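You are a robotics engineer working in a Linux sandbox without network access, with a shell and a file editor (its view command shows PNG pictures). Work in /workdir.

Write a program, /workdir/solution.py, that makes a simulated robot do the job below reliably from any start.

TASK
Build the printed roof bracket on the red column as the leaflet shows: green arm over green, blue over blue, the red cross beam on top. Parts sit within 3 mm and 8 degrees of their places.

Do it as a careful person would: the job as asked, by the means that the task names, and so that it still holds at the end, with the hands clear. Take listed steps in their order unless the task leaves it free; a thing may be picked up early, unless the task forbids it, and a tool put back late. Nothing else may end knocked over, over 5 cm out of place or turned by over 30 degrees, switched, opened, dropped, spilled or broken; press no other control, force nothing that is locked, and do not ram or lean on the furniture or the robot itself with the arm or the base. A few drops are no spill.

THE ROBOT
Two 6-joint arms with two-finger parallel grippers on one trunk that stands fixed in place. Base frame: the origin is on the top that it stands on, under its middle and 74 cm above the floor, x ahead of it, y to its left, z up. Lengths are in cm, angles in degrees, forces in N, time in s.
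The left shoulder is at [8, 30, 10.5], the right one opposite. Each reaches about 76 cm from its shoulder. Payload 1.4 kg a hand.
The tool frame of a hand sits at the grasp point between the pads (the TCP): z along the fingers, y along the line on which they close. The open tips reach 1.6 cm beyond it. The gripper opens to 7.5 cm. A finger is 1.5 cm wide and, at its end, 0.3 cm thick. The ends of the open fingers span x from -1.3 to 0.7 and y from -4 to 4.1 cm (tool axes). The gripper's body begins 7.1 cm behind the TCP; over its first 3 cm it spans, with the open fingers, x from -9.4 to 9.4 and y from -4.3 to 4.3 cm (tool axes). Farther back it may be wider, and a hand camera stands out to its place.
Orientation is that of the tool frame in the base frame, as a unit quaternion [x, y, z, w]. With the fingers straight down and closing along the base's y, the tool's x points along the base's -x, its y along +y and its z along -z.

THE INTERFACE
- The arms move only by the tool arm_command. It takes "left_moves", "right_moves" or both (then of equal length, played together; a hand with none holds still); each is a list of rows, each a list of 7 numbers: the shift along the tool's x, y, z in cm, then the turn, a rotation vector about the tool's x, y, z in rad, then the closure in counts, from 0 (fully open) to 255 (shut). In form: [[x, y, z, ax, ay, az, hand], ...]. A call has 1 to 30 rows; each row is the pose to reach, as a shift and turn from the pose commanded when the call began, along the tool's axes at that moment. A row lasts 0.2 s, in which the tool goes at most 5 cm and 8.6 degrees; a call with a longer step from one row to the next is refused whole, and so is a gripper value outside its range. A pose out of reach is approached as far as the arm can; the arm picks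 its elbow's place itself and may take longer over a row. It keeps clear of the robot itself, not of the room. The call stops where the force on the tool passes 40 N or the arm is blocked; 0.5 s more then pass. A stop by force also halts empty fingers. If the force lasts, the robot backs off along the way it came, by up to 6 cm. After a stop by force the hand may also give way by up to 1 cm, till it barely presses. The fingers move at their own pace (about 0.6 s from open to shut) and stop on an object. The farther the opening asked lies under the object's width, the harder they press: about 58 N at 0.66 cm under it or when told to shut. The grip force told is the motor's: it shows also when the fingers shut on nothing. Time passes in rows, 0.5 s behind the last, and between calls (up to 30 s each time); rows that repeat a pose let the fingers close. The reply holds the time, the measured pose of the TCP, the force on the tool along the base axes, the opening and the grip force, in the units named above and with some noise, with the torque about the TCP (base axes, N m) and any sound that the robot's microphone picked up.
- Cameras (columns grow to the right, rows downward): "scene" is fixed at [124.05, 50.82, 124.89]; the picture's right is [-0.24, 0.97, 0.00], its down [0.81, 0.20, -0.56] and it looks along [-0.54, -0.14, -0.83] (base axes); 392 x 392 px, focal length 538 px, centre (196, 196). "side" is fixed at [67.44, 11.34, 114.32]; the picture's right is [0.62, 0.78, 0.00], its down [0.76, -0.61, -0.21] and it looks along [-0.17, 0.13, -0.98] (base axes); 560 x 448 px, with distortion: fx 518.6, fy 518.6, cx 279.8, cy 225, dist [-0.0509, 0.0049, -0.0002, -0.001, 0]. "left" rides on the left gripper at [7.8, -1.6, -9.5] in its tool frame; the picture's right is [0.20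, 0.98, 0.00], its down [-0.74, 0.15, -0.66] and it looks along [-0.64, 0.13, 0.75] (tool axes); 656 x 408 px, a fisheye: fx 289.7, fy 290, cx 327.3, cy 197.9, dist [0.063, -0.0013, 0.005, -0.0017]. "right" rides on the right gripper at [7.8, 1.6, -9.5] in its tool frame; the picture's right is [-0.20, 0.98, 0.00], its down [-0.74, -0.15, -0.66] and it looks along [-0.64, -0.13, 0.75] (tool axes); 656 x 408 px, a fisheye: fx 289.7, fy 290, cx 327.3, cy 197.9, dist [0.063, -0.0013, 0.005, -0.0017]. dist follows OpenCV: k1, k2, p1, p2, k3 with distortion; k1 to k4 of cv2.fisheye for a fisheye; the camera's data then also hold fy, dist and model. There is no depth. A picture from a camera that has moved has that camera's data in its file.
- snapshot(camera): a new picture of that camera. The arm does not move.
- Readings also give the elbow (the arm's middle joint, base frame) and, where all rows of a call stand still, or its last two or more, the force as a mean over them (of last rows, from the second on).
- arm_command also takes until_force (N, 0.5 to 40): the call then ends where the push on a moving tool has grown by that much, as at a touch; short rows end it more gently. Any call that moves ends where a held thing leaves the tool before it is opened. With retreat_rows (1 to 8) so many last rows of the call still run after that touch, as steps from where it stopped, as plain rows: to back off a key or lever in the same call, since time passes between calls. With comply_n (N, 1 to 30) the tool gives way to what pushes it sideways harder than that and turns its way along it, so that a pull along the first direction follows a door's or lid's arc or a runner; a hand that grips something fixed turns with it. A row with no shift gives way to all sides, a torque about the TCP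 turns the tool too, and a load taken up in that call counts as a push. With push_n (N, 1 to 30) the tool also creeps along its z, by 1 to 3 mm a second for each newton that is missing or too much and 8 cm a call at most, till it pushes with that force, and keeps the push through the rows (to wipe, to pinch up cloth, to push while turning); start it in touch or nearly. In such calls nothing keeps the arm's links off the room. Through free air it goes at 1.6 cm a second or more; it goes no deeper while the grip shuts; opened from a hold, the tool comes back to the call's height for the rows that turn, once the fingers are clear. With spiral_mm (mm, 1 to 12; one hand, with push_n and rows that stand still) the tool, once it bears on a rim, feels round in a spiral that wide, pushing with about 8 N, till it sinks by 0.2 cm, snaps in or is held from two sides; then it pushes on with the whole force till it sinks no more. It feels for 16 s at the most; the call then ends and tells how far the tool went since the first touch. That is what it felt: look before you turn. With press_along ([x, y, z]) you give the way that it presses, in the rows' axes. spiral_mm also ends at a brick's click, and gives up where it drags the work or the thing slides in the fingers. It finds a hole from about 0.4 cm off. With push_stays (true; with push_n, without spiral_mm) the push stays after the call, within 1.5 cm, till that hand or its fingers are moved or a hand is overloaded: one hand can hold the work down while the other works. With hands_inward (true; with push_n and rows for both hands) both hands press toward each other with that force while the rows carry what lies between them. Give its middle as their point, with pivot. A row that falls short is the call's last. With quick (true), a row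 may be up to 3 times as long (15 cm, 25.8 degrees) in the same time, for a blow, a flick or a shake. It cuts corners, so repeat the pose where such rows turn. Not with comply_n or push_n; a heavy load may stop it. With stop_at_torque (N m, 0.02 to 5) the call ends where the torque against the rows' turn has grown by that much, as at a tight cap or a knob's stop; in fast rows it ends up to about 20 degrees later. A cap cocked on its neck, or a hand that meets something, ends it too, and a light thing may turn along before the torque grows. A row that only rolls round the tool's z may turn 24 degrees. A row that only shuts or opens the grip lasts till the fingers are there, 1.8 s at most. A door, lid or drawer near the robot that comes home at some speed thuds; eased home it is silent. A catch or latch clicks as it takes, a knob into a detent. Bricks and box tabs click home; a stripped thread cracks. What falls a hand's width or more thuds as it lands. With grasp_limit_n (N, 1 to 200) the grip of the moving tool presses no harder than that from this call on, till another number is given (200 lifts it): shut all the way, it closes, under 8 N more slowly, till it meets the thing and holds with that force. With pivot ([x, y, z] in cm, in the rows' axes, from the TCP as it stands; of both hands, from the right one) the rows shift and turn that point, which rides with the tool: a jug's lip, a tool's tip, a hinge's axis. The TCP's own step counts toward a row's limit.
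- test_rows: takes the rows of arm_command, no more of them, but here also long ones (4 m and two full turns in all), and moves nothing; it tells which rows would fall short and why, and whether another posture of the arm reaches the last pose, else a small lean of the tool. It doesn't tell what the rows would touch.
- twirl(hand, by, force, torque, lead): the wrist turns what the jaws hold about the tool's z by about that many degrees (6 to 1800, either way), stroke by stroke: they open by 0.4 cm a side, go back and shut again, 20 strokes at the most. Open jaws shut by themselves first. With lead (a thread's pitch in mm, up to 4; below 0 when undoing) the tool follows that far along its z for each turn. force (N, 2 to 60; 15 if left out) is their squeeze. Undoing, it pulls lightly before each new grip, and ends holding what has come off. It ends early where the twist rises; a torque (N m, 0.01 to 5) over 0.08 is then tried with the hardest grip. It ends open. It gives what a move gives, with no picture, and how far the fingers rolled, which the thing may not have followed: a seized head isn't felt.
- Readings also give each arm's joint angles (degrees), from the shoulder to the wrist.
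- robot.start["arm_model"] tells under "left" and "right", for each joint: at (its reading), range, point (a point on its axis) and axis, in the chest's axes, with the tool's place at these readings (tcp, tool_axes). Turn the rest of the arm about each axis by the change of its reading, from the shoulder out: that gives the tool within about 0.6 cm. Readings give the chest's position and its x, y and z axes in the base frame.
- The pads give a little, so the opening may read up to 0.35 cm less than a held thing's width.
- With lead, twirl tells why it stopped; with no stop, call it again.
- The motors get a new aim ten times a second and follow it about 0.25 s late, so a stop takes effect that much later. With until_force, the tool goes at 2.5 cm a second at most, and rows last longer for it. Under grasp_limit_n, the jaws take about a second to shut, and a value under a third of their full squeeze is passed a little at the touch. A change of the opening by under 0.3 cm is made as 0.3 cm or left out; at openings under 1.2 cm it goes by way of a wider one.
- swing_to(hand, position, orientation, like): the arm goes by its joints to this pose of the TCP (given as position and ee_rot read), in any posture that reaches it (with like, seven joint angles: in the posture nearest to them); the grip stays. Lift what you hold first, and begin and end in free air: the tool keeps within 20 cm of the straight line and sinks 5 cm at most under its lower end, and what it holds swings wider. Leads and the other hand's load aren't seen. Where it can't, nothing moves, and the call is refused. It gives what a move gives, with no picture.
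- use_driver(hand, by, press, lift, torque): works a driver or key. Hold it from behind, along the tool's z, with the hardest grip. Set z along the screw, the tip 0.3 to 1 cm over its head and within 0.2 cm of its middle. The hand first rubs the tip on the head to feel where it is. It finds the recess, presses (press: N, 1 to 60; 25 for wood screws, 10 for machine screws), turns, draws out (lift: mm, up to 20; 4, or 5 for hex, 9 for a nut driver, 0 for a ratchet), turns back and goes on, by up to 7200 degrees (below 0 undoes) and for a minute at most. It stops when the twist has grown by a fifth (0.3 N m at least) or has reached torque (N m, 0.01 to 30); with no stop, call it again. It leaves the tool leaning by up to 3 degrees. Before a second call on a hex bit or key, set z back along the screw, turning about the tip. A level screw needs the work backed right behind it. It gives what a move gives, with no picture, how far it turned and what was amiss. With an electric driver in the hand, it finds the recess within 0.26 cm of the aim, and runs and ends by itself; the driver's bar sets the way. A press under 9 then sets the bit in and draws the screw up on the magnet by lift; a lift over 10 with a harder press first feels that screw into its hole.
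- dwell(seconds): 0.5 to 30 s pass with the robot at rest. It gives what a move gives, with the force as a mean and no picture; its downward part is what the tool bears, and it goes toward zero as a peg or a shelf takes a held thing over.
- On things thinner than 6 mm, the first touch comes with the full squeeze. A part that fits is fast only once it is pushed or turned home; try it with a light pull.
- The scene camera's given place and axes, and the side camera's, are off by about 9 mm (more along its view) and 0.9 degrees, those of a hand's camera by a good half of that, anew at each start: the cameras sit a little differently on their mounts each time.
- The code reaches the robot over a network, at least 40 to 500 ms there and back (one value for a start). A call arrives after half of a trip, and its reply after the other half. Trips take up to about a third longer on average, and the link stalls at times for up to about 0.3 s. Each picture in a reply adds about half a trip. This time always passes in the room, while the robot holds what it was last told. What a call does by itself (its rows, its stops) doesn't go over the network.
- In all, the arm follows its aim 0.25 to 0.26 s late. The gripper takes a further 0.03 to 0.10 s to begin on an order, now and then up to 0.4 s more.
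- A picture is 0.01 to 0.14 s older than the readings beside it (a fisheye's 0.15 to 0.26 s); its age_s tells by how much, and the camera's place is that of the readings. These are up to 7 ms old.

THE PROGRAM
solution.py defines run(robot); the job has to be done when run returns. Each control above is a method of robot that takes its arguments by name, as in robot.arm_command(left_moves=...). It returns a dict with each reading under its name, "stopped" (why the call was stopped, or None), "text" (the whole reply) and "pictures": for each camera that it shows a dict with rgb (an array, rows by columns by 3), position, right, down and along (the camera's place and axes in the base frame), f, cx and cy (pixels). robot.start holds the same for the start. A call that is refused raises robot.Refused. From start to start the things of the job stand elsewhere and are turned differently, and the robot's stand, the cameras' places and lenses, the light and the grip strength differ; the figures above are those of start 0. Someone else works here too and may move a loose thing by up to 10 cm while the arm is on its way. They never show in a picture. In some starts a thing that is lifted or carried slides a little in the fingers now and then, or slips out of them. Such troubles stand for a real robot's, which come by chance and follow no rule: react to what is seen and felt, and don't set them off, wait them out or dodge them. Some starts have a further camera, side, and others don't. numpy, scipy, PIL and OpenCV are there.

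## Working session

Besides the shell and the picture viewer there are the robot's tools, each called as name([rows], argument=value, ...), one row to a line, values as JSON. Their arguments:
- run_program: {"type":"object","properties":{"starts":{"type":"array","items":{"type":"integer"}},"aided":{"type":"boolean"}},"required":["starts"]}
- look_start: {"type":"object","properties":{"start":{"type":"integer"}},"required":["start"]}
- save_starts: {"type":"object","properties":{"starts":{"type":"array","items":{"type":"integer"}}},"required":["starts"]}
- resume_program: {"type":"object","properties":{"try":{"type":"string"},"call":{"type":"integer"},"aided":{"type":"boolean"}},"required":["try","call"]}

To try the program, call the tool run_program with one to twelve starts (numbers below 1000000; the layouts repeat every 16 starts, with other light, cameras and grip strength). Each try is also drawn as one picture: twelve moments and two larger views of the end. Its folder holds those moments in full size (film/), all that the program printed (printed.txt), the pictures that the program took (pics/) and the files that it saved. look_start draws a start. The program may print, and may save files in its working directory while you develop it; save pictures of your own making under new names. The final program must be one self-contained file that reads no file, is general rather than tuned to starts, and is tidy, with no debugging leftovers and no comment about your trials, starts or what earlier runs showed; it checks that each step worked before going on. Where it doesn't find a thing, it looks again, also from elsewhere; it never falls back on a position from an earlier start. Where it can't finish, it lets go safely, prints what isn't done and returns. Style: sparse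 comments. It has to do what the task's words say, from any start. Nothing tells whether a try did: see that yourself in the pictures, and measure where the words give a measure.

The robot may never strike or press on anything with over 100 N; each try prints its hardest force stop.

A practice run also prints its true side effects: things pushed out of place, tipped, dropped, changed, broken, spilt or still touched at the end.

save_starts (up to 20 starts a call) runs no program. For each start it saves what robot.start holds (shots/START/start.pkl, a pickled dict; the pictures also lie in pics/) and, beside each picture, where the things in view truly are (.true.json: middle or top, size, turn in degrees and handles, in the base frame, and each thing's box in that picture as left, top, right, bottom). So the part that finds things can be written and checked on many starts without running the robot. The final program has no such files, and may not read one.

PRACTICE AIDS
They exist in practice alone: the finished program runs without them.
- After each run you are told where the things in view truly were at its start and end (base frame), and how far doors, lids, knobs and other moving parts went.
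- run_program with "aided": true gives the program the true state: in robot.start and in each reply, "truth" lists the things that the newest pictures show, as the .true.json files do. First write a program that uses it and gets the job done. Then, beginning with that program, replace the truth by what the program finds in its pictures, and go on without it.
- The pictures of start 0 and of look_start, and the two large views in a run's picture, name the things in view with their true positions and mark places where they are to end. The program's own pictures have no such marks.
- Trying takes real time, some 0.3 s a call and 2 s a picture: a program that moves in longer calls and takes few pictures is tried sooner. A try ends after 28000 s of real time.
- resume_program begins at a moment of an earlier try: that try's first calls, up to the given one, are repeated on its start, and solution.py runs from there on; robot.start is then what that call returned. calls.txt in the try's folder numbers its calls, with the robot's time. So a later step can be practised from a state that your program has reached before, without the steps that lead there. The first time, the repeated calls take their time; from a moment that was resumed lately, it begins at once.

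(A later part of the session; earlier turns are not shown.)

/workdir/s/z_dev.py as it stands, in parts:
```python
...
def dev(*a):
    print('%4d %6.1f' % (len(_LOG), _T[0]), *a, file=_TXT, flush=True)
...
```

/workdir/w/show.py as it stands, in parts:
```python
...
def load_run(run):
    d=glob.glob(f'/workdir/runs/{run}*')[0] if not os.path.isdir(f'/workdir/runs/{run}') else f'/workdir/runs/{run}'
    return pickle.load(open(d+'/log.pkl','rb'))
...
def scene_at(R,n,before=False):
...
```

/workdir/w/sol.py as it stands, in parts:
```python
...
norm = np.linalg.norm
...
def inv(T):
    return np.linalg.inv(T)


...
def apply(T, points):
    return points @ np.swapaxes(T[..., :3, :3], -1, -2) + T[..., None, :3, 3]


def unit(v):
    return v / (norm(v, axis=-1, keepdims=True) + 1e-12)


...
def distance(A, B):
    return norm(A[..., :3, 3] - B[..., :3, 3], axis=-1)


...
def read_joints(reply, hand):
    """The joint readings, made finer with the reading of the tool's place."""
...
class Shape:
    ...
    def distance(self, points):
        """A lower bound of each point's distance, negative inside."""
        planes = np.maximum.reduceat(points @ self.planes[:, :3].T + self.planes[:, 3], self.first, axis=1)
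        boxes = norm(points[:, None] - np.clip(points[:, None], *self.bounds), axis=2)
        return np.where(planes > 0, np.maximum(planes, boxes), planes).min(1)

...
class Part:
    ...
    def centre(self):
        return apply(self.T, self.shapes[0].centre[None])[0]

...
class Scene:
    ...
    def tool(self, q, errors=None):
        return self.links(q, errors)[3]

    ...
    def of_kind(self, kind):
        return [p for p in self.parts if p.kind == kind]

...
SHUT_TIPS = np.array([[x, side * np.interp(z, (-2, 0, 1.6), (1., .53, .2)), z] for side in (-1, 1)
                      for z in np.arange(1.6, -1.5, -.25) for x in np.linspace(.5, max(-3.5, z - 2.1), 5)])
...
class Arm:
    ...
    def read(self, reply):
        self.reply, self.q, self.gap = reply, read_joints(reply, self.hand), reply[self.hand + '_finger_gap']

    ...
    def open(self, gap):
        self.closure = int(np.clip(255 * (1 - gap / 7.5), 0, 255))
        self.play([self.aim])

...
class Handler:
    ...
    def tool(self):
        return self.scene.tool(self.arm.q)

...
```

```bash
cd /workdir && cat s/g_job.py s/z_dev.py; cat s/build.sh
```

```text
# ---------------------------------------------------------------- the job

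LAST_PLACE = {p.kind: i for i, p in enumerate(PLACES)}
PROBES = .11 * np.array([[0, 0, 0], [-1, 0, 0], [0, 1, 0], [0, -1, 0], [1, 0, 0]])


def rests_on(i, j):
    return any(s == j or rests_on(s, j) for s in PLACES[i].supports)


class Builder(Handler):
    def __init__(self, robot):
        super().__init__(robot)
        self.handled, self.setbacks, self.jams = Counter(), Counter(), Counter()
        self.lane, self.regrip, self.doubtful = None, False, False

    def base(self):
        if not self.scene.of_kind('base'):
            raise Setback('the base has gone from its place')
        return max(self.scene.of_kind('base'), key=lambda p: p.support)

    def built(self):
        return {p.place: p for p in self.scene.parts if p.place is not None}

    def nominal(self, i):
        return self.base().T @ PLACES[i].pose

    def goal(self, i):
        """The place as its supports truly sit, drawn toward the leaflet's measure by what play there is."""
        nominal, built, before, after = self.nominal(i), self.built(), [], []
        for s in PLACES[i].supports:
            kind, planned = PLACES[s].kind, inv(nominal) @ self.nominal(s)
            anchors = apply(planned, np.array([[0, 0, 1.5]])) if kind == 'block' else box((-2, 2), (-2, 2), [0])
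            before.append(anchors)
            after.append(apply(nearest_twin(kind, inv(nominal) @ built[s].T, planned) @ inv(planned), anchors))
        if not before:
            return nominal
        a, b = np.vstack(before), np.vstack(after)
        arms, offset = a - a.mean(0), (b - a).mean(0)
        yaw = np.cross(arms, b - a)[:, 2].sum() / (arms[:, :2] ** 2).sum()
        offset[:2] -= np.clip(offset[:2], -.015, .015)
        return nominal @ shift(*offset) @ turn(Z, yaw - np.clip(yaw, -.4 * DEG, .4 * DEG))

    def standing(self, i, padding=0.):
        """The solids that may stand by the time this place is filled."""
        height = PLACES[i].pose[2, 3]
        return [s for j, p in enumerate(PLACES) if j < i or (j > i and p.kind == 'block' and p.pose[2, 3] == height)
                for s in solids_of(p.kind, self.nominal(j), padding)]

    def next_place(self):
        """The farthest open place of the leaflet's next step."""
        todo = [i for i in range(len(PLACES)) if i not in self.built()]
        step = [i for i in todo if PLACES[i].kind == PLACES[todo[0]].kind and i < todo[0] + 4
                and PLACES[i].pose[2, 3] == PLACES[todo[0]].pose[2, 3]]
        return max(step, key=lambda i: norm(self.nominal(i)[:2, 3] - FOOT[self.arm.hand][:2]), default=None)

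    def picks(self, part, solids=None, skew=0.):
        """The rating and the pose of each grasp of the part where it lies; after setbacks with some chance in it."""
        solids = self.room.solids([part]) if solids is None else solids
        grasps = skewed(part.kind, GRASPS[part.kind][0], skew) if skew else GRASPS[part.kind][0]
        score, twin = rate(self.room, part.kind, part.T, grasps, solids, spare=spare_for(skew))
        return score + self.room.random.normal(size=len(score)) * .05 * min(8, self.setbacks[len(self.built())]), twin @ grasps

    def outlook(self, part):
        """What will be in the way when the part's turn comes at the latest."""
        i = LAST_PLACE[part.kind]
        gone = [p for p in self.scene.parts if p.kind != 'base' and (LAST_PLACE[p.kind] <= i or p.place is not None)]
        return self.room.solids(gone) + self.standing(i, 1.5)

    def suits(self, i, goal, solids):
        """How well each grasp suits this place, with the camera's view of the bracket."""
        kind = PLACES[i].kind
        poses, merits = GRASPS[kind]
        score, twin = rate(self.room, kind, goal, poses, solids)
        usable = np.flatnonzero(score > NEVER)
        if len(usable):
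            bracket = solids_of('base', self.base().T) * 2 + self.standing(i)
            points = np.vstack([apply(s.T, s.shape.points[::len(s.shape.points) // 20]) for s in bracket])
            seen = self.sights(kind, shift(z=2) @ goal @ twin[usable] @ poses[usable], poses[usable], points)
            score[usable] -= 12 * np.maximum(0, .35 - seen)
        return score + merits

    def wanted(self, part):
        """How well each grasp will suit the part's place."""
        i, fixtures = LAST_PLACE[part.kind], self.room.solids([p for p in self.scene.parts if p.kind != 'base'])
        return np.max([self.suits(j, self.nominal(j), fixtures + self.standing(j))
                       for j in range(i - 3 * (part.kind == 'block'), i + 1)], 0)

    def free_space(self, part):
        """A map of the distance to the table's edge and to all else on it."""
        table = self.scene.table
        free = np.ones(table.room.shape, np.uint8)
        for solid in self.room.solids([part]):
            for piece in solid.shape.pieces:
                cv2.fillConvexPoly(free, cv2.convexHull(table.cells(apply(solid.T, piece))), 0)
        return cv2.distanceTransform(free, cv2.DIST_L2, 5) * table.CELL

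    def spots(self, part, rest):
        """Free poses on the table, the most spacious first."""
        table, random, scene = self.scene.table, self.room.random, self.scene
        azimuth, radius, yaw = random.uniform((-1.7, 20, 0), (1.7, 62, 2 * np.pi), (6000, 3)).T
        x, y = FOOT[scene.hand][:2, None] + radius * np.array([np.cos(azimuth), np.sin(azimuth)])
        T = shift(x, y) @ turn(Z, yaw) @ rest
        space = table.lookup(np.minimum(self.free_space(part), table.room - 1.5), apply(T, part.shapes[0].points[::12])).min(1)
        usable = (space > 1.2) & (x > 10)
        if scene.leaflet is not None:
            usable &= (inv(scene.leaflet) @ T)[:, 1, 3] < 0
        here = self.tool() if part is scene.held else part.T
        worth = (.25 * np.minimum(space, 5) - .012 * distance(T, here))[usable]
        for i in np.argsort(-worth - random.uniform(0, .5, len(worth)))[:100]:
            if self.lane is None or self.room.gaps(*self.lane, solids_of(part.kind, T[usable][i]))[:, 0].min() > 2.5:
                yield T[usable][i], worth[i]

    def restage(self, part, skews=(0,)):
        """Sets the part down where it can be taken for its place; False if there is no way to."""
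        kind, (poses, merits), room = part.kind, GRASPS[part.kind], self.room
        if part is self.scene.held:
            holds, grasps, held, ease, skew = np.zeros(1), None, inv(part.T)[None], .15, 0
        else:
            (holds, grasps), skew = max(((self.picks(part, skew=s), s) for s in skews), key=lambda o: (o[0][0] + merits).max())
            holds, held, ease = holds + merits, poses, 0
        if holds.max() == NEVER:
            return False
        wanted = self.wanted(part)
        first, second = (np.argsort(-v)[:min(150, np.sum(v > NEVER))] for v in (holds, wanted))
        now, later, options = room.solids([part]), self.outlook(part), []
        for T, worth in self.spots(part, np.eye(4)):
            down = rate(room, kind, T, held[first], now, ease)[0] + holds[first]
            if down.max() > NEVER:
                up = rate(room, kind, T, poses[second], later + now)[0]
                worth += down.max() + (up + wanted[second]).max(initial=-12) - 3 * (np.sum(up > -1) < 4)
                options.append((worth, T, first[down.argmax()]))
                if sum(option[0] > 0 for option in options) >= 8:
                    break
        if not options:
            return False
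        _, T, best = max(options, key=lambda option: option[0])
        self.handled[part] += 1
        if part is not self.scene.held:
            self.pick(part, grasps[best], spare_for(skew))
        lift = self.put(lambda: T)
        self.scene.reset(part, *lying(shift(*part.T[:2, 3]) @ turn(Z, heading(part.T))))
        self.rise(lift)
        self.look()
        return True

    def pulls(self, part, solids, space):
        """Ways to draw the part nearer: their merit, the tool's pose, the pull and the postures on the way."""
        scene, room = self.scene, self.room
        tools, touches, merits = drags(room, part)
        gaps = room.gaps(scene.joints_for(tools)[0], 0, solids).min(1) if len(tools) else np.zeros(0)
        inward, options = unit((FOOT[scene.hand] - part.centre()) * (1, 1, 0)), []
        outline, lengths = apply(part.T, part.shapes[0].points[::4]), np.arange(1., 11)
        for angle in np.array([0, -15, 15, -30, 30, -45, 45]) * DEG:
            way = turn(Z, angle)[:3, :3] @ inward
            behind, aside = -touches @ way, norm(np.cross(touches, way), axis=1)
            worth = merits + np.minimum(behind, 1.3) - aside + .4 * np.minimum(gaps, 2) - .5 * abs(angle)
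            best = [k for k in np.argsort(-worth) if gaps[k] > .6 and behind[k] > .7 and aside[k] < .7][:80]
            if not best:
                continue
            spaces = scene.table.lookup(space, outline + lengths[:, None, None] * way).min(1)
            edges = scene.table.lookup(scene.table.room, part.centre() + np.r_[0, lengths][:, None] * way)
            lane = np.cumprod((spaces >= min(1.2, scene.table.lookup(space, outline).min())) & (edges[1:] >= min(3, edges[0])))
            q, slack = scene.joints_for(shift(*(lengths[:, None] * way).T)[:, None] @ tools[best])
            gap = room.gaps(q.reshape(-1, 6), 0, solids).min(1).reshape(slack.shape)
            steps = (np.cumprod((gap > .6) & (slack > 0), 0) * lane[:, None]).sum(0)
            options += [(worth[k] + .25 * n * np.cos(angle), tools[k], n * way, q[:n, column])
                        for column, (k, n) in enumerate(zip(best, steps)) if n >= 3]
        return sorted(options, key=lambda option: -option[0])

    def draw_nearer(self, part):
        options = self.pulls(part, self.room.solids([part]), self.free_space(part))
        if options:
            self.handled[part] += 1
            self.drag(part, *options[0][1:3])
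        return bool(options)

    def make_way(self, part):
        """Moves a loose part that keeps the hand from this one."""
        scene, room = self.scene, self.room
        others = [p for p in scene.loose() if p is not part]
        fixtures = room.solids(others + [part])
        score, grasps = self.picks(part, fixtures)
        if score.max() > NEVER:
            tools = part.T @ grasps[np.argsort(-score)[:min(30, np.sum(score > NEVER))]]
            lanes = [(scene.joints_for(shift(z=np.array([0, 1.5, 3])) @ T)[0], WIDTH[part.kind] + SPARE) for T in tools]
        else:
            lanes = [(option[3], 3.) for option in self.pulls(part, fixtures, np.full(scene.table.room.shape, FAR))[:60:2]]
        solids = [s for p in others for s in solids_of(p.kind, p.T)]
        blocked = [(room.gaps(*lane, solids)[:, :-2].min(0), lane) for lane in lanes]
        for gaps, self.lane in sorted(blocked, key=lambda b: (b[0] < 1) @ [p.shapes[0].radius + 9 for p in others])[:5]:
            try:
                if any(self.handled[others[k]] < 4 and (self.restage(others[k]) or self.draw_nearer(others[k]))
                       for k in np.argsort(gaps)[:3] if gaps[k] < 1):
                    return True
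            finally:
                self.lane = None
        return False

    def improve(self, part):
        if self.handled[part] >= 9:
            return False
        if self.restage(part) or (part.kind == 'block' and self.draw_nearer(part)):
            return True
        if part.T[2, 2] > .99 and any(self.restage(part, (-s * DEG, s * DEG)) for s in (9, 17, 25)):
            return True
        return self.make_way(part) or (part.kind != 'block' and self.draw_nearer(part))

    def awkward(self, part):
        score = self.picks(part, self.outlook(part))[0]
        return score.max() == NEVER or (self.handled[part] < 3 and np.sum(score > -1.1) < 3)

    def provide(self):
        """Moves, while there is room for the hand, a part that would be out of reach when its turn comes."""
        near_first = sorted(self.scene.loose(), key=lambda p: norm(p.T[:3, 3] - FOOT[self.arm.hand]))
        return any(self.awkward(part) and self.improve(part) for part in near_first)

    def fetch(self, i):
        """Picks up a part for this place, or makes one easier to get."""
        kind = PLACES[i].kind
        wanted, options = self.suits(i, self.goal(i), self.room.solids()), []
        for part in self.scene.loose():
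            if part.kind == kind:
                score, grasps = self.picks(part)
                options.append(((score + wanted).max(), part, grasps[(score + wanted).argmax()]))
        options.sort(key=lambda option: -option[0])
        score, part, grasp = options[0]
        if score < wanted.max() - 1.8 and not self.handled[part] and self.restage(part):
            return
        if score > NEVER:
            self.pick(part, grasp)
        elif not any(self.improve(option[1]) for option in options):
            raise Setback(f'no way to bring a {kind} to its place')

    def fill(self, i):
        scene, part = self.scene, self.scene.held
        aside = shift(*apply(turn(Z, self.arm.q[0]), PROBES)[self.jams[i] % len(PROBES)])
        lift = self.put(lambda: aside @ self.goal(i), PLACES[i].depth)
        part.place, part.T = i, nearest_twin(part.kind, part.T, self.nominal(i))
        for other in self.built().values():
            scene.loosen(other, (.03, .03, .01), (.1, .1, .3))
        scene.loosen(self.base(), (.01, .01, 0), (0, 0, .1))
        self.rise(lift)
        self.look(search=False)
        self.doubtful = not self.shows(part) or bool(self.faults())
        if not self.doubtful:
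            self.seat(part)

    def seat(self, part):
        place = PLACES[part.place]
        anchors = [(self.built()[s], PLACES[s].pose) for s in place.supports] or [(self.base(), np.eye(4))]
        for anchor, T in anchors:
            self.scene.tie(part, anchor, inv(T) @ place.pose, (.1, .1, .02), (.4, .4, 2))

    def faults(self):
        errors = {p: log(inv(self.nominal(i)) @ nearest_twin(p.kind, p.T, self.nominal(i))) for i, p in self.built().items()}
        return [part for part, e in errors.items() if norm(e[:2]) > .4 or abs(e[2]) > .27 or norm(e[3:]) > 5 * DEG]

    def audit(self):
        """Measures the bracket anew from several sides."""
        scene, sightings = self.scene, {part: [] for part in self.built().values()}
        for part in sightings:
            scene.loosen(part, (.15, .15, .15), (1.5, 1.5, 1.5))

        def note():
            for part in sightings:
                if self.seen[part][1] >= 15:
                    sightings[part].append(self.shows(part))

        self.inspect(self.base().T[:3, 3] + (0, 0, max((p.T[2, 3] for p in sightings), default=4)), 3, (17, 25), note)
        self.doubtful = False
        for part, seen in sightings.items():
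            if len(seen) > 1 and not any(seen):
                scene.dropped.add(part.kind)
                scene.forget(part)
        for i, part in sorted(self.built().items()):
            if part not in self.faults() and all(s in self.built() for s in PLACES[i].supports):
                self.seat(part)

    def take_off(self):
        """The topmost part that sits badly, or rests on one that does; None if all is well."""
        built = self.built()
        bad = [p.place for p in self.faults()] + [s for i in built for s in PLACES[i].supports if s not in built]
        return built.get(max((i for i in built if any(i == j or rests_on(i, j) for j in bad)), default=None))

    def search(self):
        """Looks over the table, from where they were last seen, until all parts are accounted for."""
        scene, table, foot = self.scene, self.scene.table, FOOT[self.arm.hand] * (1, 1, 0)
        hint = scene.last_seen.get(scene.missing()[0], foot) * (1, 1, 0)
        points = grid(hint, 8, 0., 13.).reshape(-1, 3)
        points = points[(table.lookup(table.room, points) > 0) & (norm(points - foot, axis=1) < 78) & (points[:, 0] > -5)]
        for point in [hint, hint, *points[np.argsort(norm(points - hint, axis=1))]]:
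            self.inspect(point, 1, (24, 40))
            if not scene.missing():
                return
        scene.dropped.update(scene.missing())
        raise Setback(f'cannot find the {scene.missing()[0]}')

    def recover(self, setback):
        scene, arm, held = self.scene, self.arm, self.scene.held
        if held and arm.gap < WIDTH[held.kind] - .6:
            print(f'the {held.kind} slipped out of the fingers')
            scene.forget(held)
            scene.last_seen[held.kind] = (self.tool() @ held.T)[:3, 3]
            scene.dropped.add(held.kind)
            self.doubtful = bool(self.built())
        elif isinstance(setback, Lost) and setback.part in scene.parts:
            if scene.fixed(setback.part):
                self.doubtful = True
            else:
                scene.forget(setback.part)
        self.jams[self.next_place()] += isinstance(setback, Jammed)
        self.regrip = isinstance(setback, Awkward)
        self.back_off()

    def advance(self):
        """Does the next thing that is needed; False when the bracket stands."""
        scene = self.scene
        if scene.missing() and not (scene.held and 'base' not in scene.missing()):
            self.search()
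        elif self.doubtful and not scene.held:
            self.audit()
        elif scene.held:
            i = self.next_place()
            if not (self.regrip or self.take_off() or PLACES[i].kind != scene.held.kind):
                self.fill(i)
            elif not self.restage(scene.held):
                raise Setback(f'no place to set the {scene.held.kind} down')
            self.regrip = False
        elif self.take_off():
            part = self.take_off()
            score, grasps = self.picks(part)
            if score.max() == NEVER:
                raise Stuck(f'the {part.kind} sits badly and cannot be taken off')
            self.pick(part, grasps[(score + GRASPS[part.kind][1]).argmax()])
        elif self.next_place() is None:
            return False
        elif not self.provide():
            self.fetch(self.next_place())
        return True

    def build(self):
        self.survey()
        if 'base' not in self.scene.missing():
            self.inspect(self.base().centre(), 3)
        setback, checked = None, False
        for _ in range(200):
            try:
                if setback:
                    self.recover(setback)
                setback = None
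                if self.advance():
                    checked = False
                elif checked:
                    break
                else:
                    self.audit()
                    checked = True
            except Setback as error:
                print(error)
                setback = error
                self.setbacks[len(self.built())] += 1
                if self.setbacks[len(self.built())] > 24:
                    raise Stuck(str(error))
        self.go(tower(self.arm.q[0] / DEG, 0))


def run(robot):
    Builder(robot).build()


# ---------------------------------------------------------------- DEV
import pickle, time, traceback
np.set_printoptions(precision=2, suppress=True, linewidth=190)
_LOG, _TXT, _T = [], open('dev.txt', 'w'), [0.]
def dev(*a):
    print('%4d %6.1f' % (len(_LOG), _T[0]), *a, file=_TXT, flush=True)
class _Rec:
    def __init__(s, robot):
        s.r, s.start, s.Refused = robot, robot.start, robot.Refused
    def __getattr__(s, name):
        def call(**kw):
            try:
                r = getattr(s.r, name)(**kw)
            except s.r.Refused as e:
                _LOG.append((name, kw, e.args)); dev('REFUSED', name, e); raise
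            _T[0] = r.get('time_s', _T[0])
            k = dict(r)
            if k.get('pictures'):
                k['pictures'] = {c: {**p, 'rgb': cv2.imencode('.png', p['rgb'])[1]} for c, p in k['pictures'].items()}
            _LOG.append((name, kw, k))
            if r.get('stopped') or r.get('sound') or r.get('sounds'): dev('STOPPED', r.get('stopped'), r.get('sound'), r.get('sounds'))
            return r
        return call
def _wrap(cls, name, before=None, after=None):
    f = getattr(cls, name)
    def g(self, *a, **k):
        if before: before(self, *a, **k)
        r = f(self, *a, **k)
        if after: after(self, r, *a, **k)
        return r
    setattr(cls, name, g)
def _mm(e): return '[%s]' % ' '.join('%.1f' % x for x in e / np.array([.1, .1, .1, DEG, DEG, DEG]))
def _short(k): return 'P' if k == 'base' else ''.join(w[0] for w in k.split()[:2]).upper()
_STATES = []
def _looked(s, r, **k):
    sc = s.scene
    _STATES.append((len(_LOG), s.arm.q, s.arm.gap, sc.errors.copy(), [(p.kind, p.T, p.place, p is sc.held) for p in sc.parts]))
    odd = ['%s%s:%.2f/%d' % (_short(p.kind), '' if p.place is None else p.place, *v) for p, v in s.seen.items() if v[1] >= 15 and v[0] < .7]
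    h = sc.held
    dev('  look n=%d' % len(sc.parts), 'held %.2f/%d %s' % (*s.seen[h], _mm(log(h.T @ inv(getattr(s, '_held0', h.T))))) if h else '', *odd)
def _fault(s, p):
    n = s.nominal(p.place)
    return _mm(log(inv(n) @ nearest_twin(p.kind, p.T, n)))
def _filled(s, r, i):
    if i in s.built():
        p = s.built()[i]
        dev('PLACED', i, p.kind, _fault(s, p), 'goal', _mm(log(inv(s.nominal(i)) @ s.goal(i))), s.seen.get(p))
def _picked(s, r, part, *a):
    s._held0 = part.T; dev('  gap', s.arm.gap)
_wrap(Handler, 'look', after=_looked)
_wrap(Handler, 'pick', lambda s, p, g, *a: dev('PICK', *a, p.kind, p.T[:3, 3], 'grasp', g[:3, 3], 'lean %.0f' % (np.arcsin(-(p.T @ g)[2, 0]) / DEG), s.scene.joints_for(p.T @ g)[0] // DEG), _picked)
_wrap(Handler, 'put', lambda s, goal, *a, **k: dev('PUT', goal()[:3, 3]))
_wrap(Handler, 'glide', after=lambda s, r, T, *a, **k: dev('    glide', _mm(np.r_[(s.tool() - T)[:3, 3], log(s.tool() @ inv(T))[3:]])))
_wrap(Handler, 'home_in', after=lambda s, r, T, *a: dev('    home %.2f' % (10 * r), _mm(np.r_[(s.tool() - T)[:3, 3], log(s.tool() @ inv(T))[3:]])))
_wrap(Arm, 'travel', after=lambda s, r, legs: dev('    travel', len(legs), 'free %.1f' % min(f.min() for q, f in legs), (s.q - s.wanted) / DEG))
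_wrap(Handler, 'tipped', after=lambda s, r: dev('    tipped %.2f' % r))
_wrap(Handler, 'wiggle', after=lambda s, r, f: dev('WIGGLE', s.scene.held.kind, _mm(np.r_[(s.tool() @ s.scene.held.T - f)[:3, 3], 0, 0, 0])))
_wrap(Handler, 'drag', lambda s, p, c, pull: dev('DRAG', p.kind, p.T[:3, 3], 'r %.1f' % norm(p.T[:2, 3] - FOOT[s.arm.hand][:2]), pull, s.scene.joints_for(c)[0] // DEG), lambda s, r, p, *a: dev('DRAGGED', p.T[:3, 3], p.T[2, :3], s.seen.get(p), p.lead))
_wrap(Builder, 'search', lambda s: dev('SEARCH', s.scene.missing()))
_wrap(Builder, 'audit', after=lambda s, r: dev('AUDIT', *['%d%s' % (p.place, _fault(s, p)) for p in s.faults()]))
_wrap(Builder, 'fill', after=_filled)
_wrap(Builder, '__init__', after=lambda s, r, robot: globals().update(_B=s))
_wrap(Setback, '__init__', lambda s, *a: dev('SETBACK', *a))
_run = run
def run(robot):
    t = time.process_time(), time.time()
    try:
        _run(_Rec(robot))
    except BaseException:
        dev(traceback.format_exc()); print(traceback.format_exc()[-400:])
    finally:
        print('calls', len(_LOG), 'looks', len(_STATES), 'sim %.0f cpu %.0f real %.0f' % (_T[0], time.process_time() - t[0], time.time() - t[1]))
        pickle.dump((robot.start, _LOG, _STATES, _B.scene.leaflet, _B.arm.hand), open('log.pkl', 'wb'))
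        if _B.scene.of_kind('base'):
            for i, p in sorted(_B.built().items()): dev('END', i, p.kind, _fault(_B, p))
#!/bin/bash
# build.sh [final] : concatenates the modules into solution.py (with the dev hooks unless "final")
cd /workdir
python - "$@" <<'PY'
import glob,sys
src='\n\n\n'.join(open(f).read().rstrip('\n') for f in sorted(glob.glob('s/[a-y]_*.py')))+'\n'
for extra in sys.argv[1:]:
    if extra!='final': src+='\n\n'+open(extra).read()
if 'final' not in sys.argv: src+=open('s/z_dev.py').read()
compile(src,'solution.py','exec');open('solution.py','w').write(src);print(src.count('\n'),'lines')
PY
```

```bash
cd /workdir/w && ls . ../runs && cat ev.sh show.py multi.py && grep -h -A0 "DRAG" ../runs/014_start*/dev.txt | cut -c1-170 | wc -l
```

```text
.:
a.png
b.png
ba.pkl
ba.py
ba_out.pkl
cal0.pkl
cam.py
col.py
crop.py
dry.py
e1.py
e2.py
ed.py
edge.py
ev.sh
f0.txt
f1.txt
fake.py
fakeall.sh
fin.py
g1.py
geo.py
k0.pkl
kin.py
km.py
lib0.py
load.py
mos.py
mos_scene0.png
mos_scene1.png
mos_side0.png
mos_side1.png
multi.py
ov.py
ov.txt
p1.py
p2.py
p3.py
p4.py
p5.py
p6.py
plot.py
plot0.png
plot1.png
redo.py
rel.py
s7.pkl
sc0.pkl
sc11.pkl
sc13.pkl
sc3.pkl
sc5.pkl
sc9.pkl
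sd0.pkl
sd11.pkl
sd13.pkl
sd3.pkl
sd5.pkl
sd9.pkl
show.py
sol.py
survey_run.py
t1.py
t10.py
t2.py
t3.py
t4.py
t5.py
t6.py
t7.py
t8.py
t9.py
tile.py
v1.py
v2.py
v3.py
v4.py

../runs:
002_start1
003_start0
004_start0
005_start0
006_start0
007_start0
008_start0
008_start1
009_start1
011_start0
011_start11
011_start13
011_start3
011_start5
011_start9
012_start11
012_start6
013_start0
013_start2
013_start4
013_start6
014_start0
014_start1
014_start2
014_start3
014_start4
014_start5
014_start6
014_start7
014_start8
014_start9
# ev.sh run/start [from to] : main events
f=/workdir/runs/${1/\//_start}/dev.txt
grep -v "glide\|travel\|home\|gap\|tipped 0\|  look n=[0-9]* [^h]\|look n=[0-9]* $" $f | awk -v a=${2:-0} -v b=${3:-99999} '$1>=a && $1<=b && $1+0==$1' | sed 's/  */ /g' | cut -c1-${4:-130} | awk '{k=$0;sub(/^ ?[0-9]+ [0-9.]+/,"",k)} k!=p{print} {p=k}'
# show.py RUN [-s scale] [-c x0,y0,x1,y1] [-n] idx... : pictures at the given log lengths with the believed outlines
from load import *
import argparse
def load_run(run):
    d=glob.glob(f'/workdir/runs/{run}*')[0] if not os.path.isdir(f'/workdir/runs/{run}') else f'/workdir/runs/{run}'
    return pickle.load(open(d+'/log.pkl','rb'))
def picture(LOG,n,hand):
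    p=dict(LOG[n-1][2]['pictures'][hand]);p['rgb']=cv2.imdecode(p['rgb'],1);return p
def gain_of(LOG,hand):
    n=next(i for i,l in enumerate(LOG) if l[0]=='snapshot');return white_balance(picture(LOG,n+1,hand))
def scene_at(R,n,before=False):
    st,LOG,ST,leaf,h=R
    S=[s for s in ST if s[0]<=n-before][-1]
    sc=Scene(h,inv(read_pose(st,h))@camera_pose(st['pictures'][h]));sc.leaflet=leaf;sc.errors=S[3].copy()
    for k,T,place,held in S[4]:
        p=Part(k,T);p.place=place;sc.reset(p,T,spread(T,(.1,.1,.1),(1,1,1)))
        if held: sc.held=p
    r=[l[2] for l in LOG[:n] if isinstance(l[2],dict) and h+'_position' in l[2]][-1]
    return sc,read_joints(r,h),r[h+'_finger_gap']
if __name__=='__main__':
    a=argparse.ArgumentParser();a.add_argument('run');a.add_argument('idx',nargs='+',type=int);a.add_argument('-s',type=float,default=1.)
    a.add_argument('-c',default=None);a.add_argument('-n',action='store_true');a.add_argument('-k',type=int,default=2);a=a.parse_args()
    R=load_run(a.run);g=gain_of(R[1],R[4]);ims=[]
    for n in a.idx:
        sc,q,gap=scene_at(R,n);v=View(picture(R[1],n,R[4]),g)
        im=cv2.resize(np.clip(v.image,0,255).astype(np.uint8)[:,:,::-1],None,fx=a.s,fy=a.s,interpolation=cv2.INTER_CUBIC) if a.n else overlay(v,sc,q,gap,a.s)
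        if a.c: x0,y0,x1,y1=[int(int(x)*a.s) for x in a.c.split(',')];im=im[y0:y1,x0:x1]
        im=np.ascontiguousarray(im);cv2.putText(im,str(n),(4,16),0,.5,(255,255,0),1);ims.append(im)
    sheet(ims,min(a.k,len(ims)))
# multi.py [-s -c -k -n] run:idx ... ; overlay of the state BEFORE the look if idx ends with b
from show import *
a=argparse.ArgumentParser();a.add_argument('items',nargs='+');a.add_argument('-s',type=float,default=1.)
a.add_argument('-c',default=None);a.add_argument('-n',action='store_true');a.add_argument('-k',type=int,default=2);a=a.parse_args()
ims=[];RR={}
for it in a.items:
    run,n=it.split(':');run=run.replace('/','_start');b=n.endswith('b');n=int(n.rstrip('b'))
    R=RR.setdefault(run,None) or load_run(run);RR[run]=R;g=gain_of(R[1],R[4])
    sc,q,gap=scene_at(R,n,b);v=View(picture(R[1],n,R[4]),g)
    im=cv2.resize(np.clip(v.image,0,255).astype(np.uint8)[:,:,::-1],None,fx=a.s,fy=a.s,interpolation=cv2.INTER_CUBIC) if a.n else overlay(v,sc,q,gap,a.s)
    if a.c: x0,y0,x1,y1=[int(int(x)*a.s) for x in a.c.split(',')];im=im[y0:y1,x0:x1]
    im=np.ascontiguousarray(im);cv2.putText(im,it,(4,16),0,.5,(255,255,0),1);ims.append(im)
sheet(ims,min(a.k,len(ims)))
236
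```

```bash
cd /workdir/w && for s in 0 1 2 3 4 5 6 7 8 9; do echo == $s; grep -h "DRAG" ../runs/014_start$s/dev.txt | cut -c1-150 | head -12; done
```

```text
== 0
  73  149.3 DRAG block [70.46 32.84 -0.03] r 64.5 [-9.99 -0.44  0.  ] [  3.  58.  52.  24.   6. 100.]
  88  182.1 DRAGGED [60.8  32.46 -0.03] [-0. -0.  1.] (0.927536231884058, 69) 37
 114  236.2 DRAG block [73.64 37.23 -0.01] r 68.0 [-9.94 -1.06  0.  ] [11. 66. 42. 18. -5. 88.]
 130  271.0 DRAGGED [63.92 34.71 -0.03] [ 0. -0.  1.] (0.9583333333333334, 72) 34
== 1
 135  307.3 DRAG block [74.84 29.73 -0.02] r 68.8 [-10.     0.04   0.  ] [ -1.  67.  41.  20.  -9. -99.]
 149  341.2 DRAGGED [65.55 30.79 -0.01] [-0.  0.  1.] (0.9871794871794872, 78) 36
== 2
  76  149.9 DRAG block [73.6  39.03 -0.01] r 68.2 [-9.91 -1.32  0.  ] [  3.  65.  49.  11.   2. -91.]
  88  175.0 DRAGGED [64.41 38.8  -0.  ] [0. 0. 1.] (0.8205128205128205, 78) 23
 109  215.4 DRAG block [74.81 56.46 -0.02] r 73.7 [-9.14  4.06  0.  ] [ 21.  76.  30.  14. -23. -96.]
 121  240.8 DRAGGED [65.75 60.53 -0.02] [ 0. -0.  1.] None 0
 134  267.0 DRAG block [80.69 44.46 -0.01] r 76.1 [-6.87 -1.33  0.  ] [12. 85. 23. -3.  9. 80.]
 147  303.8 DRAGGED [73.71 42.83 -0.01] [-0. -0.  1.] (1.0, 77) 48
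 147  303.8 DRAG block [73.71 42.83 -0.01] r 68.9 [-9.01 -4.34  0.  ] [13. 70. 36. 24.  6. 93.]
 159  327.2 DRAGGED [64.23 38.88 -0.01] [-0. -0.  1.] (0.9736842105263158, 76) 40
 257  524.6 DRAG block [74.64 56.85  1.51] r 73.7 [-9.94 -1.09  0.  ] [19. 78. 34.  0. 23. 86.]
 265  546.9 DRAG block [73.28 56.32  0.45] r 72.2 [-6.24 -7.81  0.  ] [23. 74. 37.  7.  8. 91.]
 269  559.7 DRAG block [73.74 54.96  1.5 ] r 72.2 [-9.34 -3.57  0.  ] [  15.   74.   34.   13.    3. -101.]
 276  581.3 DRAG block [74.71 56.96  1.5 ] r 73.8 [-9.94 -1.1   0.  ] [20. 79. 31.  1. 22. 86.]
== 3
 295  643.6 DRAG short blue arm [29.67 -3.36  0.91] r 35.6 [-6.96 -7.18  0.  ] [ 61.   6. 131.   8. -23.  55.]
 309  677.2 DRAGGED [ 23.53 -10.14   0.91] [0. 1. 0.] (0.9731543624161074, 149) 148
 329  723.2 DRAG short blue arm [ 23.51 -10.12   0.91] r 26.5 [-8.68 -2.37  0.  ] [ 51. -28. 159.   7.   4.  94.]
 341  752.5 DRAGGED [ 15.2  -12.3    0.92] [0. 1. 0.] (0.9941520467836257, 171) 126
 341  752.5 DRAG short blue arm [ 15.2  -12.3    0.92] r 19.9 [ 0.92 -3.89  0.  ] [ 28. -30. 157.  25.  31. -34.]
 354  784.7 DRAGGED [ 15.92 -15.63   0.9 ] [0. 1. 0.] (0.9605263157894737, 152) 130
== 4
 115  240.0 DRAG block [74.36 42.63 -0.02] r 69.5 [-9.83 -1.82  0.  ] [  5.  71.  36.  15.   2. -91.]
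 132  277.0 DRAGGED [64.48 41.71 -0.02] [-0. -0.  1.] (0.922077922077922, 77) 35
 157  325.4 DRAG block [74.24 53.37 -0.01] r 72.1 [-4.4  -8.98  0.  ] [20. 73. 33.  7.  6. 71.]
 170  355.4 DRAGGED [69.2  46.62 -0.02] [-0.  0.  1.] (0.8648648648648649, 74) 25
 170  355.4 DRAG block [69.2  46.62 -0.02] r 65.4 [-7.1  -7.04  0.  ] [17. 60. 49. 22.  4. 72.]
 181  380.4 DRAGGED [62.52 39.35 -0.02] [-0.  0.  1.] (0.9466666666666667, 75) 33
== 5
  78  153.4 DRAG block [72.2  29.33  0.01] r 66.2 [-10.    0.1   0. ] [ -4.  65.  39.  32.  -6. -97.]
  91  182.0 DRAGGED [62.4  30.53  0.01] [ 0. -0.  1.] (0.8658536585365854, 82) 59
  91  182.0 DRAG block [62.4  30.53  0.01] r 56.4 [-7.71 -2.14  0.  ] [ -6.  43.  79.  19.   4. -86.]
 102  204.5 DRAGGED [53.98 29.69  0.01] [-0. -0.  1.] (0.8450704225352113, 71) 26
 121  240.0 DRAG block [75.85 35.65 -0.  ] r 70.1 [-9.84  1.8   0.  ] [ 6. 67. 44. 13.  9. 96.]
 133  267.4 DRAGGED [66.   37.45  0.  ] [0. 0. 1.] None 0
 133  267.4 DRAG block [70.19 34.41 -0.02] r 64.3 [-9.98 -0.69  0.  ] [ -2.  57.  57.  17.   4. -87.]
 147  300.3 DRAGGED [60.17 33.75 -0.01] [-0. -0.  1.] (0.925, 80) 47
 171  345.1 DRAG block [80.55 42.83 -0.01] r 75.6 [-7.69 -6.4   0.  ] [  9.  82.  28.  -2. -10. -95.]
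 191  392.8 DRAG block [76.26 40.78  1.5 ] r 71.1 [-9.91 -1.37  0.  ] [  4.  74.  33.  13.   4. -89.]
 220  457.8 DRAG block [76.2 39.7  2.1] r 70.9 [-9.91 -1.37  0.  ] [  7.  71.  36.  17.  -8. -97.]
 243  519.4 DRAG block [76.08 38.64  1.5 ] r 70.6 [-9.91 -1.37  0.  ] [   9.   70.   35.   22.  -20. -106.]
== 6
 132  237.5 DRAG block [70.83 34.48 -0.02] r 65.0 [-9.98 -0.69  0.  ] [ 6. 65. 38. 37.  4. 94.]
 144  262.0 DRAGGED [61.16 32.74 -0.02] [-0.  0.  1.] (0.7341772151898734, 79) 3
== 7
 121  233.1 DRAG block [75.33 36.7  -0.01] r 69.7 [-9.37 -3.51  0.  ] [  3.  71.  34.  25.  -9. -95.]
 134  260.4 DRAGGED [65.94 33.16 -0.01] [ 0. -0.  1.] None 0
 134  260.4 DRAG block [70.28 36.85  1.51] r 64.6 [-9.95 -0.97  0.  ] [  1.  63.  40.  39.   1. -85.]
 147  288.5 DRAGGED [60.48 36.1   1.51] [-0.  1. -0.] (0.9857142857142858, 70) 23
 147  288.5 DRAG block [60.48 36.1   1.51] r 54.8 [-6.32 -7.75  0.  ] [ 15.  47.  68.  32. -22.  44.]
 159  321.4 DRAGGED [54.38 27.9   1.51] [ 0.  1. -0.] (0.7721518987341772, 79) 25
 253  487.5 DRAG block [54.33 27.93  1.49] r 48.4 [-8.98  0.57  0.  ] [-15.  33.  92.  22.  19. -49.]
 265  514.0 DRAGGED [45.34 28.53  1.49] [-0.  1. -0.] None 0
 265  514.0 DRAG block [47.   29.58  1.49] r 41.0 [-10.     0.26   0.  ] [-13.  19. 116.   9.  12. -70.]
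 274  541.1 DRAG block [48.52 28.78  2.1 ] r 42.5 [-10.     0.29   0.  ] [-15.  23. 110.  15.  20. -57.]
 291  597.5 DRAG block [49.25 27.98  1.49] r 43.3 [-9.99  0.33  0.  ] [-15.  23. 108.  17.  20. -48.]
 301  628.5 DRAG block [48.41 28.74  2.1 ] r 42.4 [-10.    0.3   0. ] [-15.  23. 109.  16.  20. -48.]
== 8
 119  226.5 DRAG block [73.79 36.56 -0.03] r 68.1 [-7.89  1.32  0.  ] [  0.  62.  57.   0.   3. -87.]
 132  258.5 DRAGGED [66.23 38.07 -0.03] [ 0.   -0.01  1.  ] (0.6292134831460674, 89) 12
== 9
  75  140.1 DRAG block [70.28 25.43 -0.02] r 64.4 [-9.97  0.71  0.  ] [  -6.   64.   40.   38.   -6. -102.]
  88  166.7 DRAGGED [60.25 26.15 -0.02] [ 0. -0.  1.] None 0
  91  172.9 DRAG block [62.76 27.96  1.05] r 56.8 [-7.28 -6.85  0.  ] [   0.   40.   84.   16.  -17. -103.]
  95  186.9 DRAG block [64.18 29.4   1.5 ] r 58.2 [-4.14  4.34  0.  ] [-11.  48.  68.  27.  13. -76.]
  98  196.0 DRAG block [63.25 28.41  2.56] r 57.3 [-5.81 -5.5   0.  ] [ 2. 43. 76. 23.  5. 73.]
 113  238.0 DRAG block [56.09 24.69  1.51] r 50.4 [-9.84 -1.76  0.  ] [-17.  35.  89.  23.  21. -64.]
 117  252.9 DRAG block [57.88 25.36  1.5 ] r 52.1 [-7.69 -6.39  0.  ] [-17.  35.  95.  13.  22. -76.]
 150  317.5 DRAG block [81.44 38.16 -0.01] r 75.9 [-9.15  4.04  0.  ] [ 3. 84. 25. -3. 26. 85.]
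 164  348.7 DRAGGED [74.99 41.47 -0.01] [0. 0. 1.] (0.8354430379746836, 79) 37
 164  348.7 DRAG block [74.99 41.47 -0.01] r 69.9 [-9.1  -4.14  0.  ] [   7.   64.   54.    3.   -9. -100.]
 176  380.8 DRAGGED [65.82 37.53 -0.01] [0. 0. 1.] None 0
 176  380.8 DRAG block [69.77 41.99  1.51] r 64.9 [-8.86 -1.56  0.  ] [  3.  65.  43.  27.  14. -80.]
```

```bash
cd /workdir/w && cat load.py ed.py && cat > dr.py <<'E'
from show import *
import re,sys
for run in sys.argv[1:]:
    R=load_run(run);st,LOG,ST,leaf,h=R
    L=open(f'/workdir/runs/{run}/dev.txt').read().split('\n')
    for i,l in enumerate(L):
        if ' DRAG block' not in l: continue
        v=[float(x) for x in re.findall(r'-?\d+\.?\d*',l)]
        n0=int(v[0]);pos=np.array(v[2:5]);pull=np.array(v[6:9])
        if pos[2]>.3: continue
        # find the calls of the drag
        looks=[s for s in ST if s[0]>n0][:3]
        if len(looks)<3: continue
        a,b=looks[1][0],looks[2][0]
        sc,q,gap=scene_at(R,a)
        p=min(sc.of_kind('block'),key=lambda p:norm(p.T[:3,3]-pos))
        calls=[l for l in LOG[a:b] if l[0]=='arm_command']
        if len(calls)<3: continue
        way=unit(pull)
        out=[]
        for c in calls[-3:-1]:
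            r=c[2];T=sc.tool(read_joints(r,h));out.append((T,r[h+'_wrist_force']))
        T=out[0][0]
        tips=apply(T,SHUT_TIPS)
        d=p.shapes[0].distance(apply(inv(p.T),tips))
        k=d.argmin();touch=tips[k]-p.centre()
        yaw=np.degrees(np.arctan2(np.cross(way,p.T[:3,0])[2],way@p.T[:3,0]))%180
        after=min((T2 for k2,T2,_,_ in looks[2][4] if k2=='block'),key=lambda T2:norm(T2[:2,3]-(pos+pull)[:2]))
        print(run[-6:],n0,'yaw %3.0f behind %.1f aside %.1f z %.1f flat %.1f pen %.2f pitch %.0f'%(yaw,-touch@way,np.cross(way,touch)[2],touch[2],1.6-SHUT_TIPS[k,2],d[k],np.degrees(np.arccos(-T[2,2]))),'ytilt %.2f'%T[2,1],'xtilt %.2f'%T[2,0],'F',out[0][1],out[1][1],'dz %.2f'%(out[1][0][2,3]-T[2,3]),'moved %.1f/%.1f'%((after[:3,3]-pos)@way,norm(pull)),'TUMBLED' if after[2,2]<.9 else '')
E
python dr.py 014_start{0,1,2,4,5,6,7,8,9} 013_start{0,2,4,6} 012_start{11,6} 2>&1 | cut -c1-200
```

```text
import sys,time,pickle,json,glob,os
import numpy as np
np.set_printoptions(precision=2,suppress=True,linewidth=190)
SRC=''.join(open(f).read() for f in sorted(glob.glob('/workdir/s/[a-y]_*.py')))
open('/workdir/w/sol.py','w').write(SRC)
sys.path.insert(0,'/workdir/w')
from sol import *
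import sol
NAME={'cap block':'cap','bearing block':'block','column base':'base'}
def truth_of(s):
    out={}
    for f in glob.glob(f'/workdir/shots/{s%16}/pics/*.true.json')+glob.glob(f'/workdir/shots/{s%16+16}/pics/*.true.json'):
        for x in json.load(open(f))['things']: out[(x['name'],tuple(x['centre']))]=x
    return [(NAME.get(x['name'],x['name']),shift(*x['centre'][:2])@turn(Z,x['yaw']*DEG)) for x in out.values()]
def overlay(view,sc,q,gap,s=1.5,extra=[]):
    im=cv2.resize(np.clip(view.image,0,255).astype(np.uint8)[:,:,::-1],None,fx=s,fy=s,interpolation=cv2.INTER_CUBIC)
    b=sc.bodies(q,gap)+extra;e,c=view.outline(b,[i for i,x in enumerate(b) if x.part is not None])
    if len(c):
        off,ok=view.fine_border(e,c,1.5);ok=(ok&(np.abs(off)<1)).any(0)
        for (x,y),k in zip(view.project(e.rays),ok): cv2.circle(im,(int((x+.5)*s*16-8),int((y+.5)*s*16-8)),12,(255,255,255) if k else (255,0,255),-1,cv2.LINE_AA,4)
    return im
def sheet(ims,cols,out='/workdir/w/a.png'):
    ims=list(ims)
    while len(ims)%cols: ims.append(np.zeros_like(ims[0]))
    cv2.imwrite(out,np.vstack([np.hstack(ims[i:i+cols]) for i in range(0,len(ims),cols)]))
def compare(sc,s):
    tr=[t for t in truth_of(s) if t[0]!='leaflet'];pairs=[]
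    for p in sc.parts:
        c=[T for k,T in tr if k==p.kind];T=min(c,key=lambda T:distance(T,p.T));pairs.append((p,T))
    A=np.array([p.T[:2,3] for p,T in pairs]);B=np.array([T[:2,3] for p,T in pairs]);ok=norm(A-B,axis=1)<6
    a,b=A[ok]-A[ok].mean(0),B[ok]-B[ok].mean(0);th=np.arctan2((a[:,0]*b[:,1]-a[:,1]*b[:,0]).sum(),(a*b).sum())
    G=shift(*B[ok].mean(0))@turn(Z,th)@shift(*-A[ok].mean(0))
    return G,[(p.kind,*np.round(np.array(misfit(p.kind,G@p.T,T))/[1,DEG],1).tolist(),p.lead) for p,T in pairs]
def sub(p,a,b):
    p='/workdir/'+p;s=open(p).read();assert s.count(a)==1,(p,a,s.count(a));open(p,'w').write(s.replace(a,b))
def between(p,a,b,new):
    p='/workdir/'+p;s=open(p).read();i=s.index(a);j=s.index(b,i+1) if b else len(s);open(p,'w').write(s[:i]+new+s[j:])
A,B,C,D,E,F,G,Z='s/a_geometry.py s/b_vision.py s/c_scene.py s/d_room.py s/e_arm.py s/f_hand.py s/g_job.py s/z_dev.py'.split()
start0 73 yaw  56 behind 1.9 aside -0.3 z 1.1 flat 1.2 pen 0.06 pitch 44 ytilt -0.70 xtilt 0.01 F [2.9, 0.1, 0.7] [1.5, 0.0, 1.4] dz 0.30 moved 9.7/10.0 
start0 114 yaw 113 behind 1.3 aside -0.1 z 1.0 flat 1.2 pen -0.05 pitch 51 ytilt -0.78 xtilt -0.00 F [-4.0, -0.7, 1.4] [2.4, -0.2, 0.8] dz -0.12 moved 9.9/10.0 
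start1 135 yaw 123 behind 1.8 aside 0.3 z 1.1 flat 1.2 pen 0.08 pitch 52 ytilt 0.79 xtilt 0.01 F [-0.9, -0.4, 0.9] [6.1, -0.1, 0.0] dz 0.39 moved 9.3/10.0 
start2 76 yaw  23 behind 1.8 aside 0.9 z 1.1 flat 1.5 pen 0.00 pitch 56 ytilt 0.83 xtilt 0.00 F [-1.6, 0.5, 1.4] [2.3, -0.4, 1.9] dz 0.40 moved 9.1/10.0 
start2 109 yaw 154 behind 1.9 aside -0.7 z 1.0 flat 0.0 pen -0.02 pitch 64 ytilt 0.88 xtilt -0.14 F [8.2, 2.6, -0.3] [3.3, 0.2, 0.8] dz -1.00 moved 21.7/10.0 
start2 134 yaw 105 behind 1.5 aside -0.0 z 1.1 flat 0.5 pen 0.09 pitch 76 ytilt -0.96 xtilt -0.16 F [7.9, 1.7, -0.7] [3.2, 0.1, 1.2] dz 0.01 moved 7.2/7.0 
start2 147 yaw  99 behind 1.4 aside 0.0 z 0.8 flat 2.0 pen -0.15 pitch 52 ytilt -0.78 xtilt 0.01 F [-2.9, -0.1, 1.1] [1.8, 0.4, 0.1] dz 0.06 moved 10.3/10.0 
start4 115 yaw  41 behind 1.6 aside 0.1 z 0.7 flat 1.2 pen -0.19 pitch 55 ytilt 0.82 xtilt -0.00 F [-1.3, -0.6, -0.1] [3.0, 0.2, 1.7] dz 0.21 moved 9.9/10.0 
start4 157 yaw 101 behind 1.3 aside 0.4 z 0.9 flat 1.2 pen -0.12 pitch 63 ytilt -0.84 xtilt -0.30 F [-1.1, -0.4, 0.3] [3.0, 1.4, -0.6] dz -0.03 moved 8.3/10.0 
start4 170 yaw 103 behind 1.5 aside 0.1 z 1.1 flat 1.2 pen 0.04 pitch 47 ytilt -0.69 xtilt -0.25 F [-0.1, -0.9, 1.0] [2.8, 1.5, 0.8] dz -0.01 moved 9.9/10.0 
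start5 78 yaw  82 behind 1.3 aside 1.5 z 1.0 flat 1.2 pen -0.02 pitch 44 ytilt 0.69 xtilt 0.01 F [0.9, 0.2, 0.7] [2.8, -0.3, 1.2] dz 0.11 moved 9.8/10.0 
start5 91 yaw  60 behind 1.7 aside -0.0 z 0.9 flat 2.0 pen -0.05 pitch 40 ytilt 0.65 xtilt -0.00 F [-0.4, 0.4, 1.9] [3.4, -0.6, 0.1] dz -0.47 moved 8.3/8.0 
start5 121 yaw  30 behind 0.7 aside -1.7 z 1.1 flat 1.2 pen 0.05 pitch 56 ytilt -0.82 xtilt 0.01 F [-0.1, 0.1, 1.4] [2.3, -0.1, 0.3] dz -0.97 moved 5.3/10.0 
start5 133 yaw  53 behind 1.9 aside -0.5 z 1.0 flat 1.5 pen 0.03 pitch 48 ytilt 0.74 xtilt -0.01 F [2.0, 0.0, 2.2] [2.7, 0.2, 1.7] dz 0.35 moved 10.0/10.0 
start5 171 yaw 148 behind 1.8 aside -0.4 z 1.0 flat 0.8 pen -0.02 pitch 72 ytilt 0.95 xtilt 0.01 F [-0.2, -0.4, 0.7] [3.0, 0.9, 0.0] dz -0.20 moved 8.6/10.0 
start6 132 yaw 102 behind 1.2 aside -1.8 z 1.0 flat 1.5 pen 0.04 pitch 39 ytilt -0.63 xtilt 0.01 F [1.4, 0.2, 0.5] [1.1, 0.1, 1.7] dz -0.08 moved 9.8/10.0 
start7 121 yaw 153 behind 0.8 aside 1.8 z 1.1 flat 1.2 pen 0.02 pitch 52 ytilt 0.79 xtilt 0.01 F [7.4, 0.0, 0.8] [-1.3, 0.9, 0.4] dz -1.30 moved 4.7/10.0 TUMBLED
start8 119 yaw 134 behind 2.0 aside 0.2 z 1.0 flat 1.2 pen -0.01 pitch 61 ytilt 0.87 xtilt 0.00 F [0.0, 0.4, 1.5] [2.7, -0.3, 1.0] dz 0.30 moved 7.7/8.0 
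start9 75 yaw  23 behind 1.8 aside 1.0 z 1.1 flat 1.2 pen 0.07 pitch 39 ytilt 0.64 xtilt 0.01 F [1.1, 0.2, -0.1] [2.5, 0.2, -0.4] dz -0.79 moved 26.4/10.0 
start9 150 yaw  30 behind 1.9 aside 0.4 z 1.0 flat 0.8 pen -0.07 pitch 75 ytilt -0.95 xtilt -0.15 F [-1.4, 0.9, 1.7] [3.3, 0.2, 1.1] dz 0.12 moved 7.2/10.0 
start9 164 yaw 154 behind 0.8 aside 1.7 z 1.0 flat 1.2 pen -0.02 pitch 60 ytilt 0.87 xtilt 0.01 F [-1.6, -0.7, 1.5] [2.1, -0.2, -0.6] dz -1.43 moved 4.5/10.0 TUMBLED
start0 75 yaw  55 behind -6.2 aside 1.2 z 0.2 flat 0.0 pen 4.16 pitch 40 ytilt -0.64 xtilt 0.01 F [2.4, 0.5, 1.1] [0.1, 0.2, -1.0] dz 3.44 moved 9.6/10.0 
start0 118 yaw 132 behind 2.2 aside 0.1 z 4.2 flat 0.0 pen 3.16 pitch 45 ytilt 0.71 xtilt -0.02 F [-0.5, 0.0, 0.1] [-0.6, 0.0, 1.3] dz 0.11 moved 0.4/10.0 
start2 76 yaw  22 behind -6.1 aside -0.1 z 1.0 flat 0.0 pen 4.17 pitch 53 ytilt -0.80 xtilt 0.00 F [2.1, 0.5, 0.6] [1.2, -0.1, 0.0] dz 2.67 moved 9.0/10.0 
start2 115 yaw 154 behind -8.0 aside -0.5 z 1.8 flat 0.8 pen 6.17 pitch 64 ytilt 0.90 xtilt 0.01 F [4.2, 0.2, 1.9] [1.0, 1.2, -1.5] dz 2.67 moved 9.9/10.0 
start2 131 yaw 129 behind 0.0 aside -0.9 z -0.3 flat 0.0 pen -0.43 pitch 48 ytilt -0.74 xtilt -0.00 F [2.8, 0.9, 0.4] [-6.3, -5.0, -0.8] dz 3.57 moved 3.6/3.0 
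start2 197 yaw 105 behind -5.7 aside -0.3 z 1.7 flat 0.0 pen 3.99 pitch 77 ytilt -0.96 xtilt -0.15 F [5.1, 1.1, -0.9] [2.9, 0.7, -0.7] dz 2.40 moved 7.7/8.0 
start2 210 yaw 109 behind -6.6 aside -0.8 z 1.2 flat 0.0 pen 4.67 pitch 54 ytilt 0.81 xtilt 0.00 F [3.6, 1.7, 0.4] [0.3, 0.7, -1.1] dz 2.49 moved 9.8/10.0 
start4 131 yaw  41 behind -6.2 aside -0.1 z 0.7 flat 0.0 pen 4.05 pitch 56 ytilt 0.83 xtilt -0.00 F [3.6, 0.7, 0.8] [-0.2, 0.9, -0.5] dz 3.26 moved 9.4/10.0 
start4 151 yaw  16 behind -5.7 aside -0.4 z 0.7 flat 0.0 pen 3.92 pitch 41 ytilt 0.65 xtilt -0.03 F [1.9, 0.3, 1.3] [1.3, 0.0, -0.9] dz 3.37 moved 8.7/9.0 
start4 167 yaw  40 behind -1.2 aside -0.6 z 0.6 flat 1.8 pen -0.23 pitch 39 ytilt 0.63 xtilt 0.00 F [2.8, 0.2, 0.6] [0.7, 0.5, -0.3] dz 3.74 moved 2.5/3.0 
start4 199 yaw 101 behind -8.2 aside 1.9 z -0.5 flat 0.0 pen 6.94 pitch 58 ytilt 0.85 xtilt -0.01 F [3.0, 0.5, -0.6] [0.7, 1.2, -0.8] dz 4.84 moved 10.5/10.0 
start6 130 yaw 102 behind -6.3 aside -1.2 z 1.0 flat 0.0 pen 4.50 pitch 49 ytilt 0.76 xtilt 0.01 F [2.9, 0.2, 1.6] [-0.1, 0.7, -1.1] dz 2.63 moved 10.0/10.0 
```

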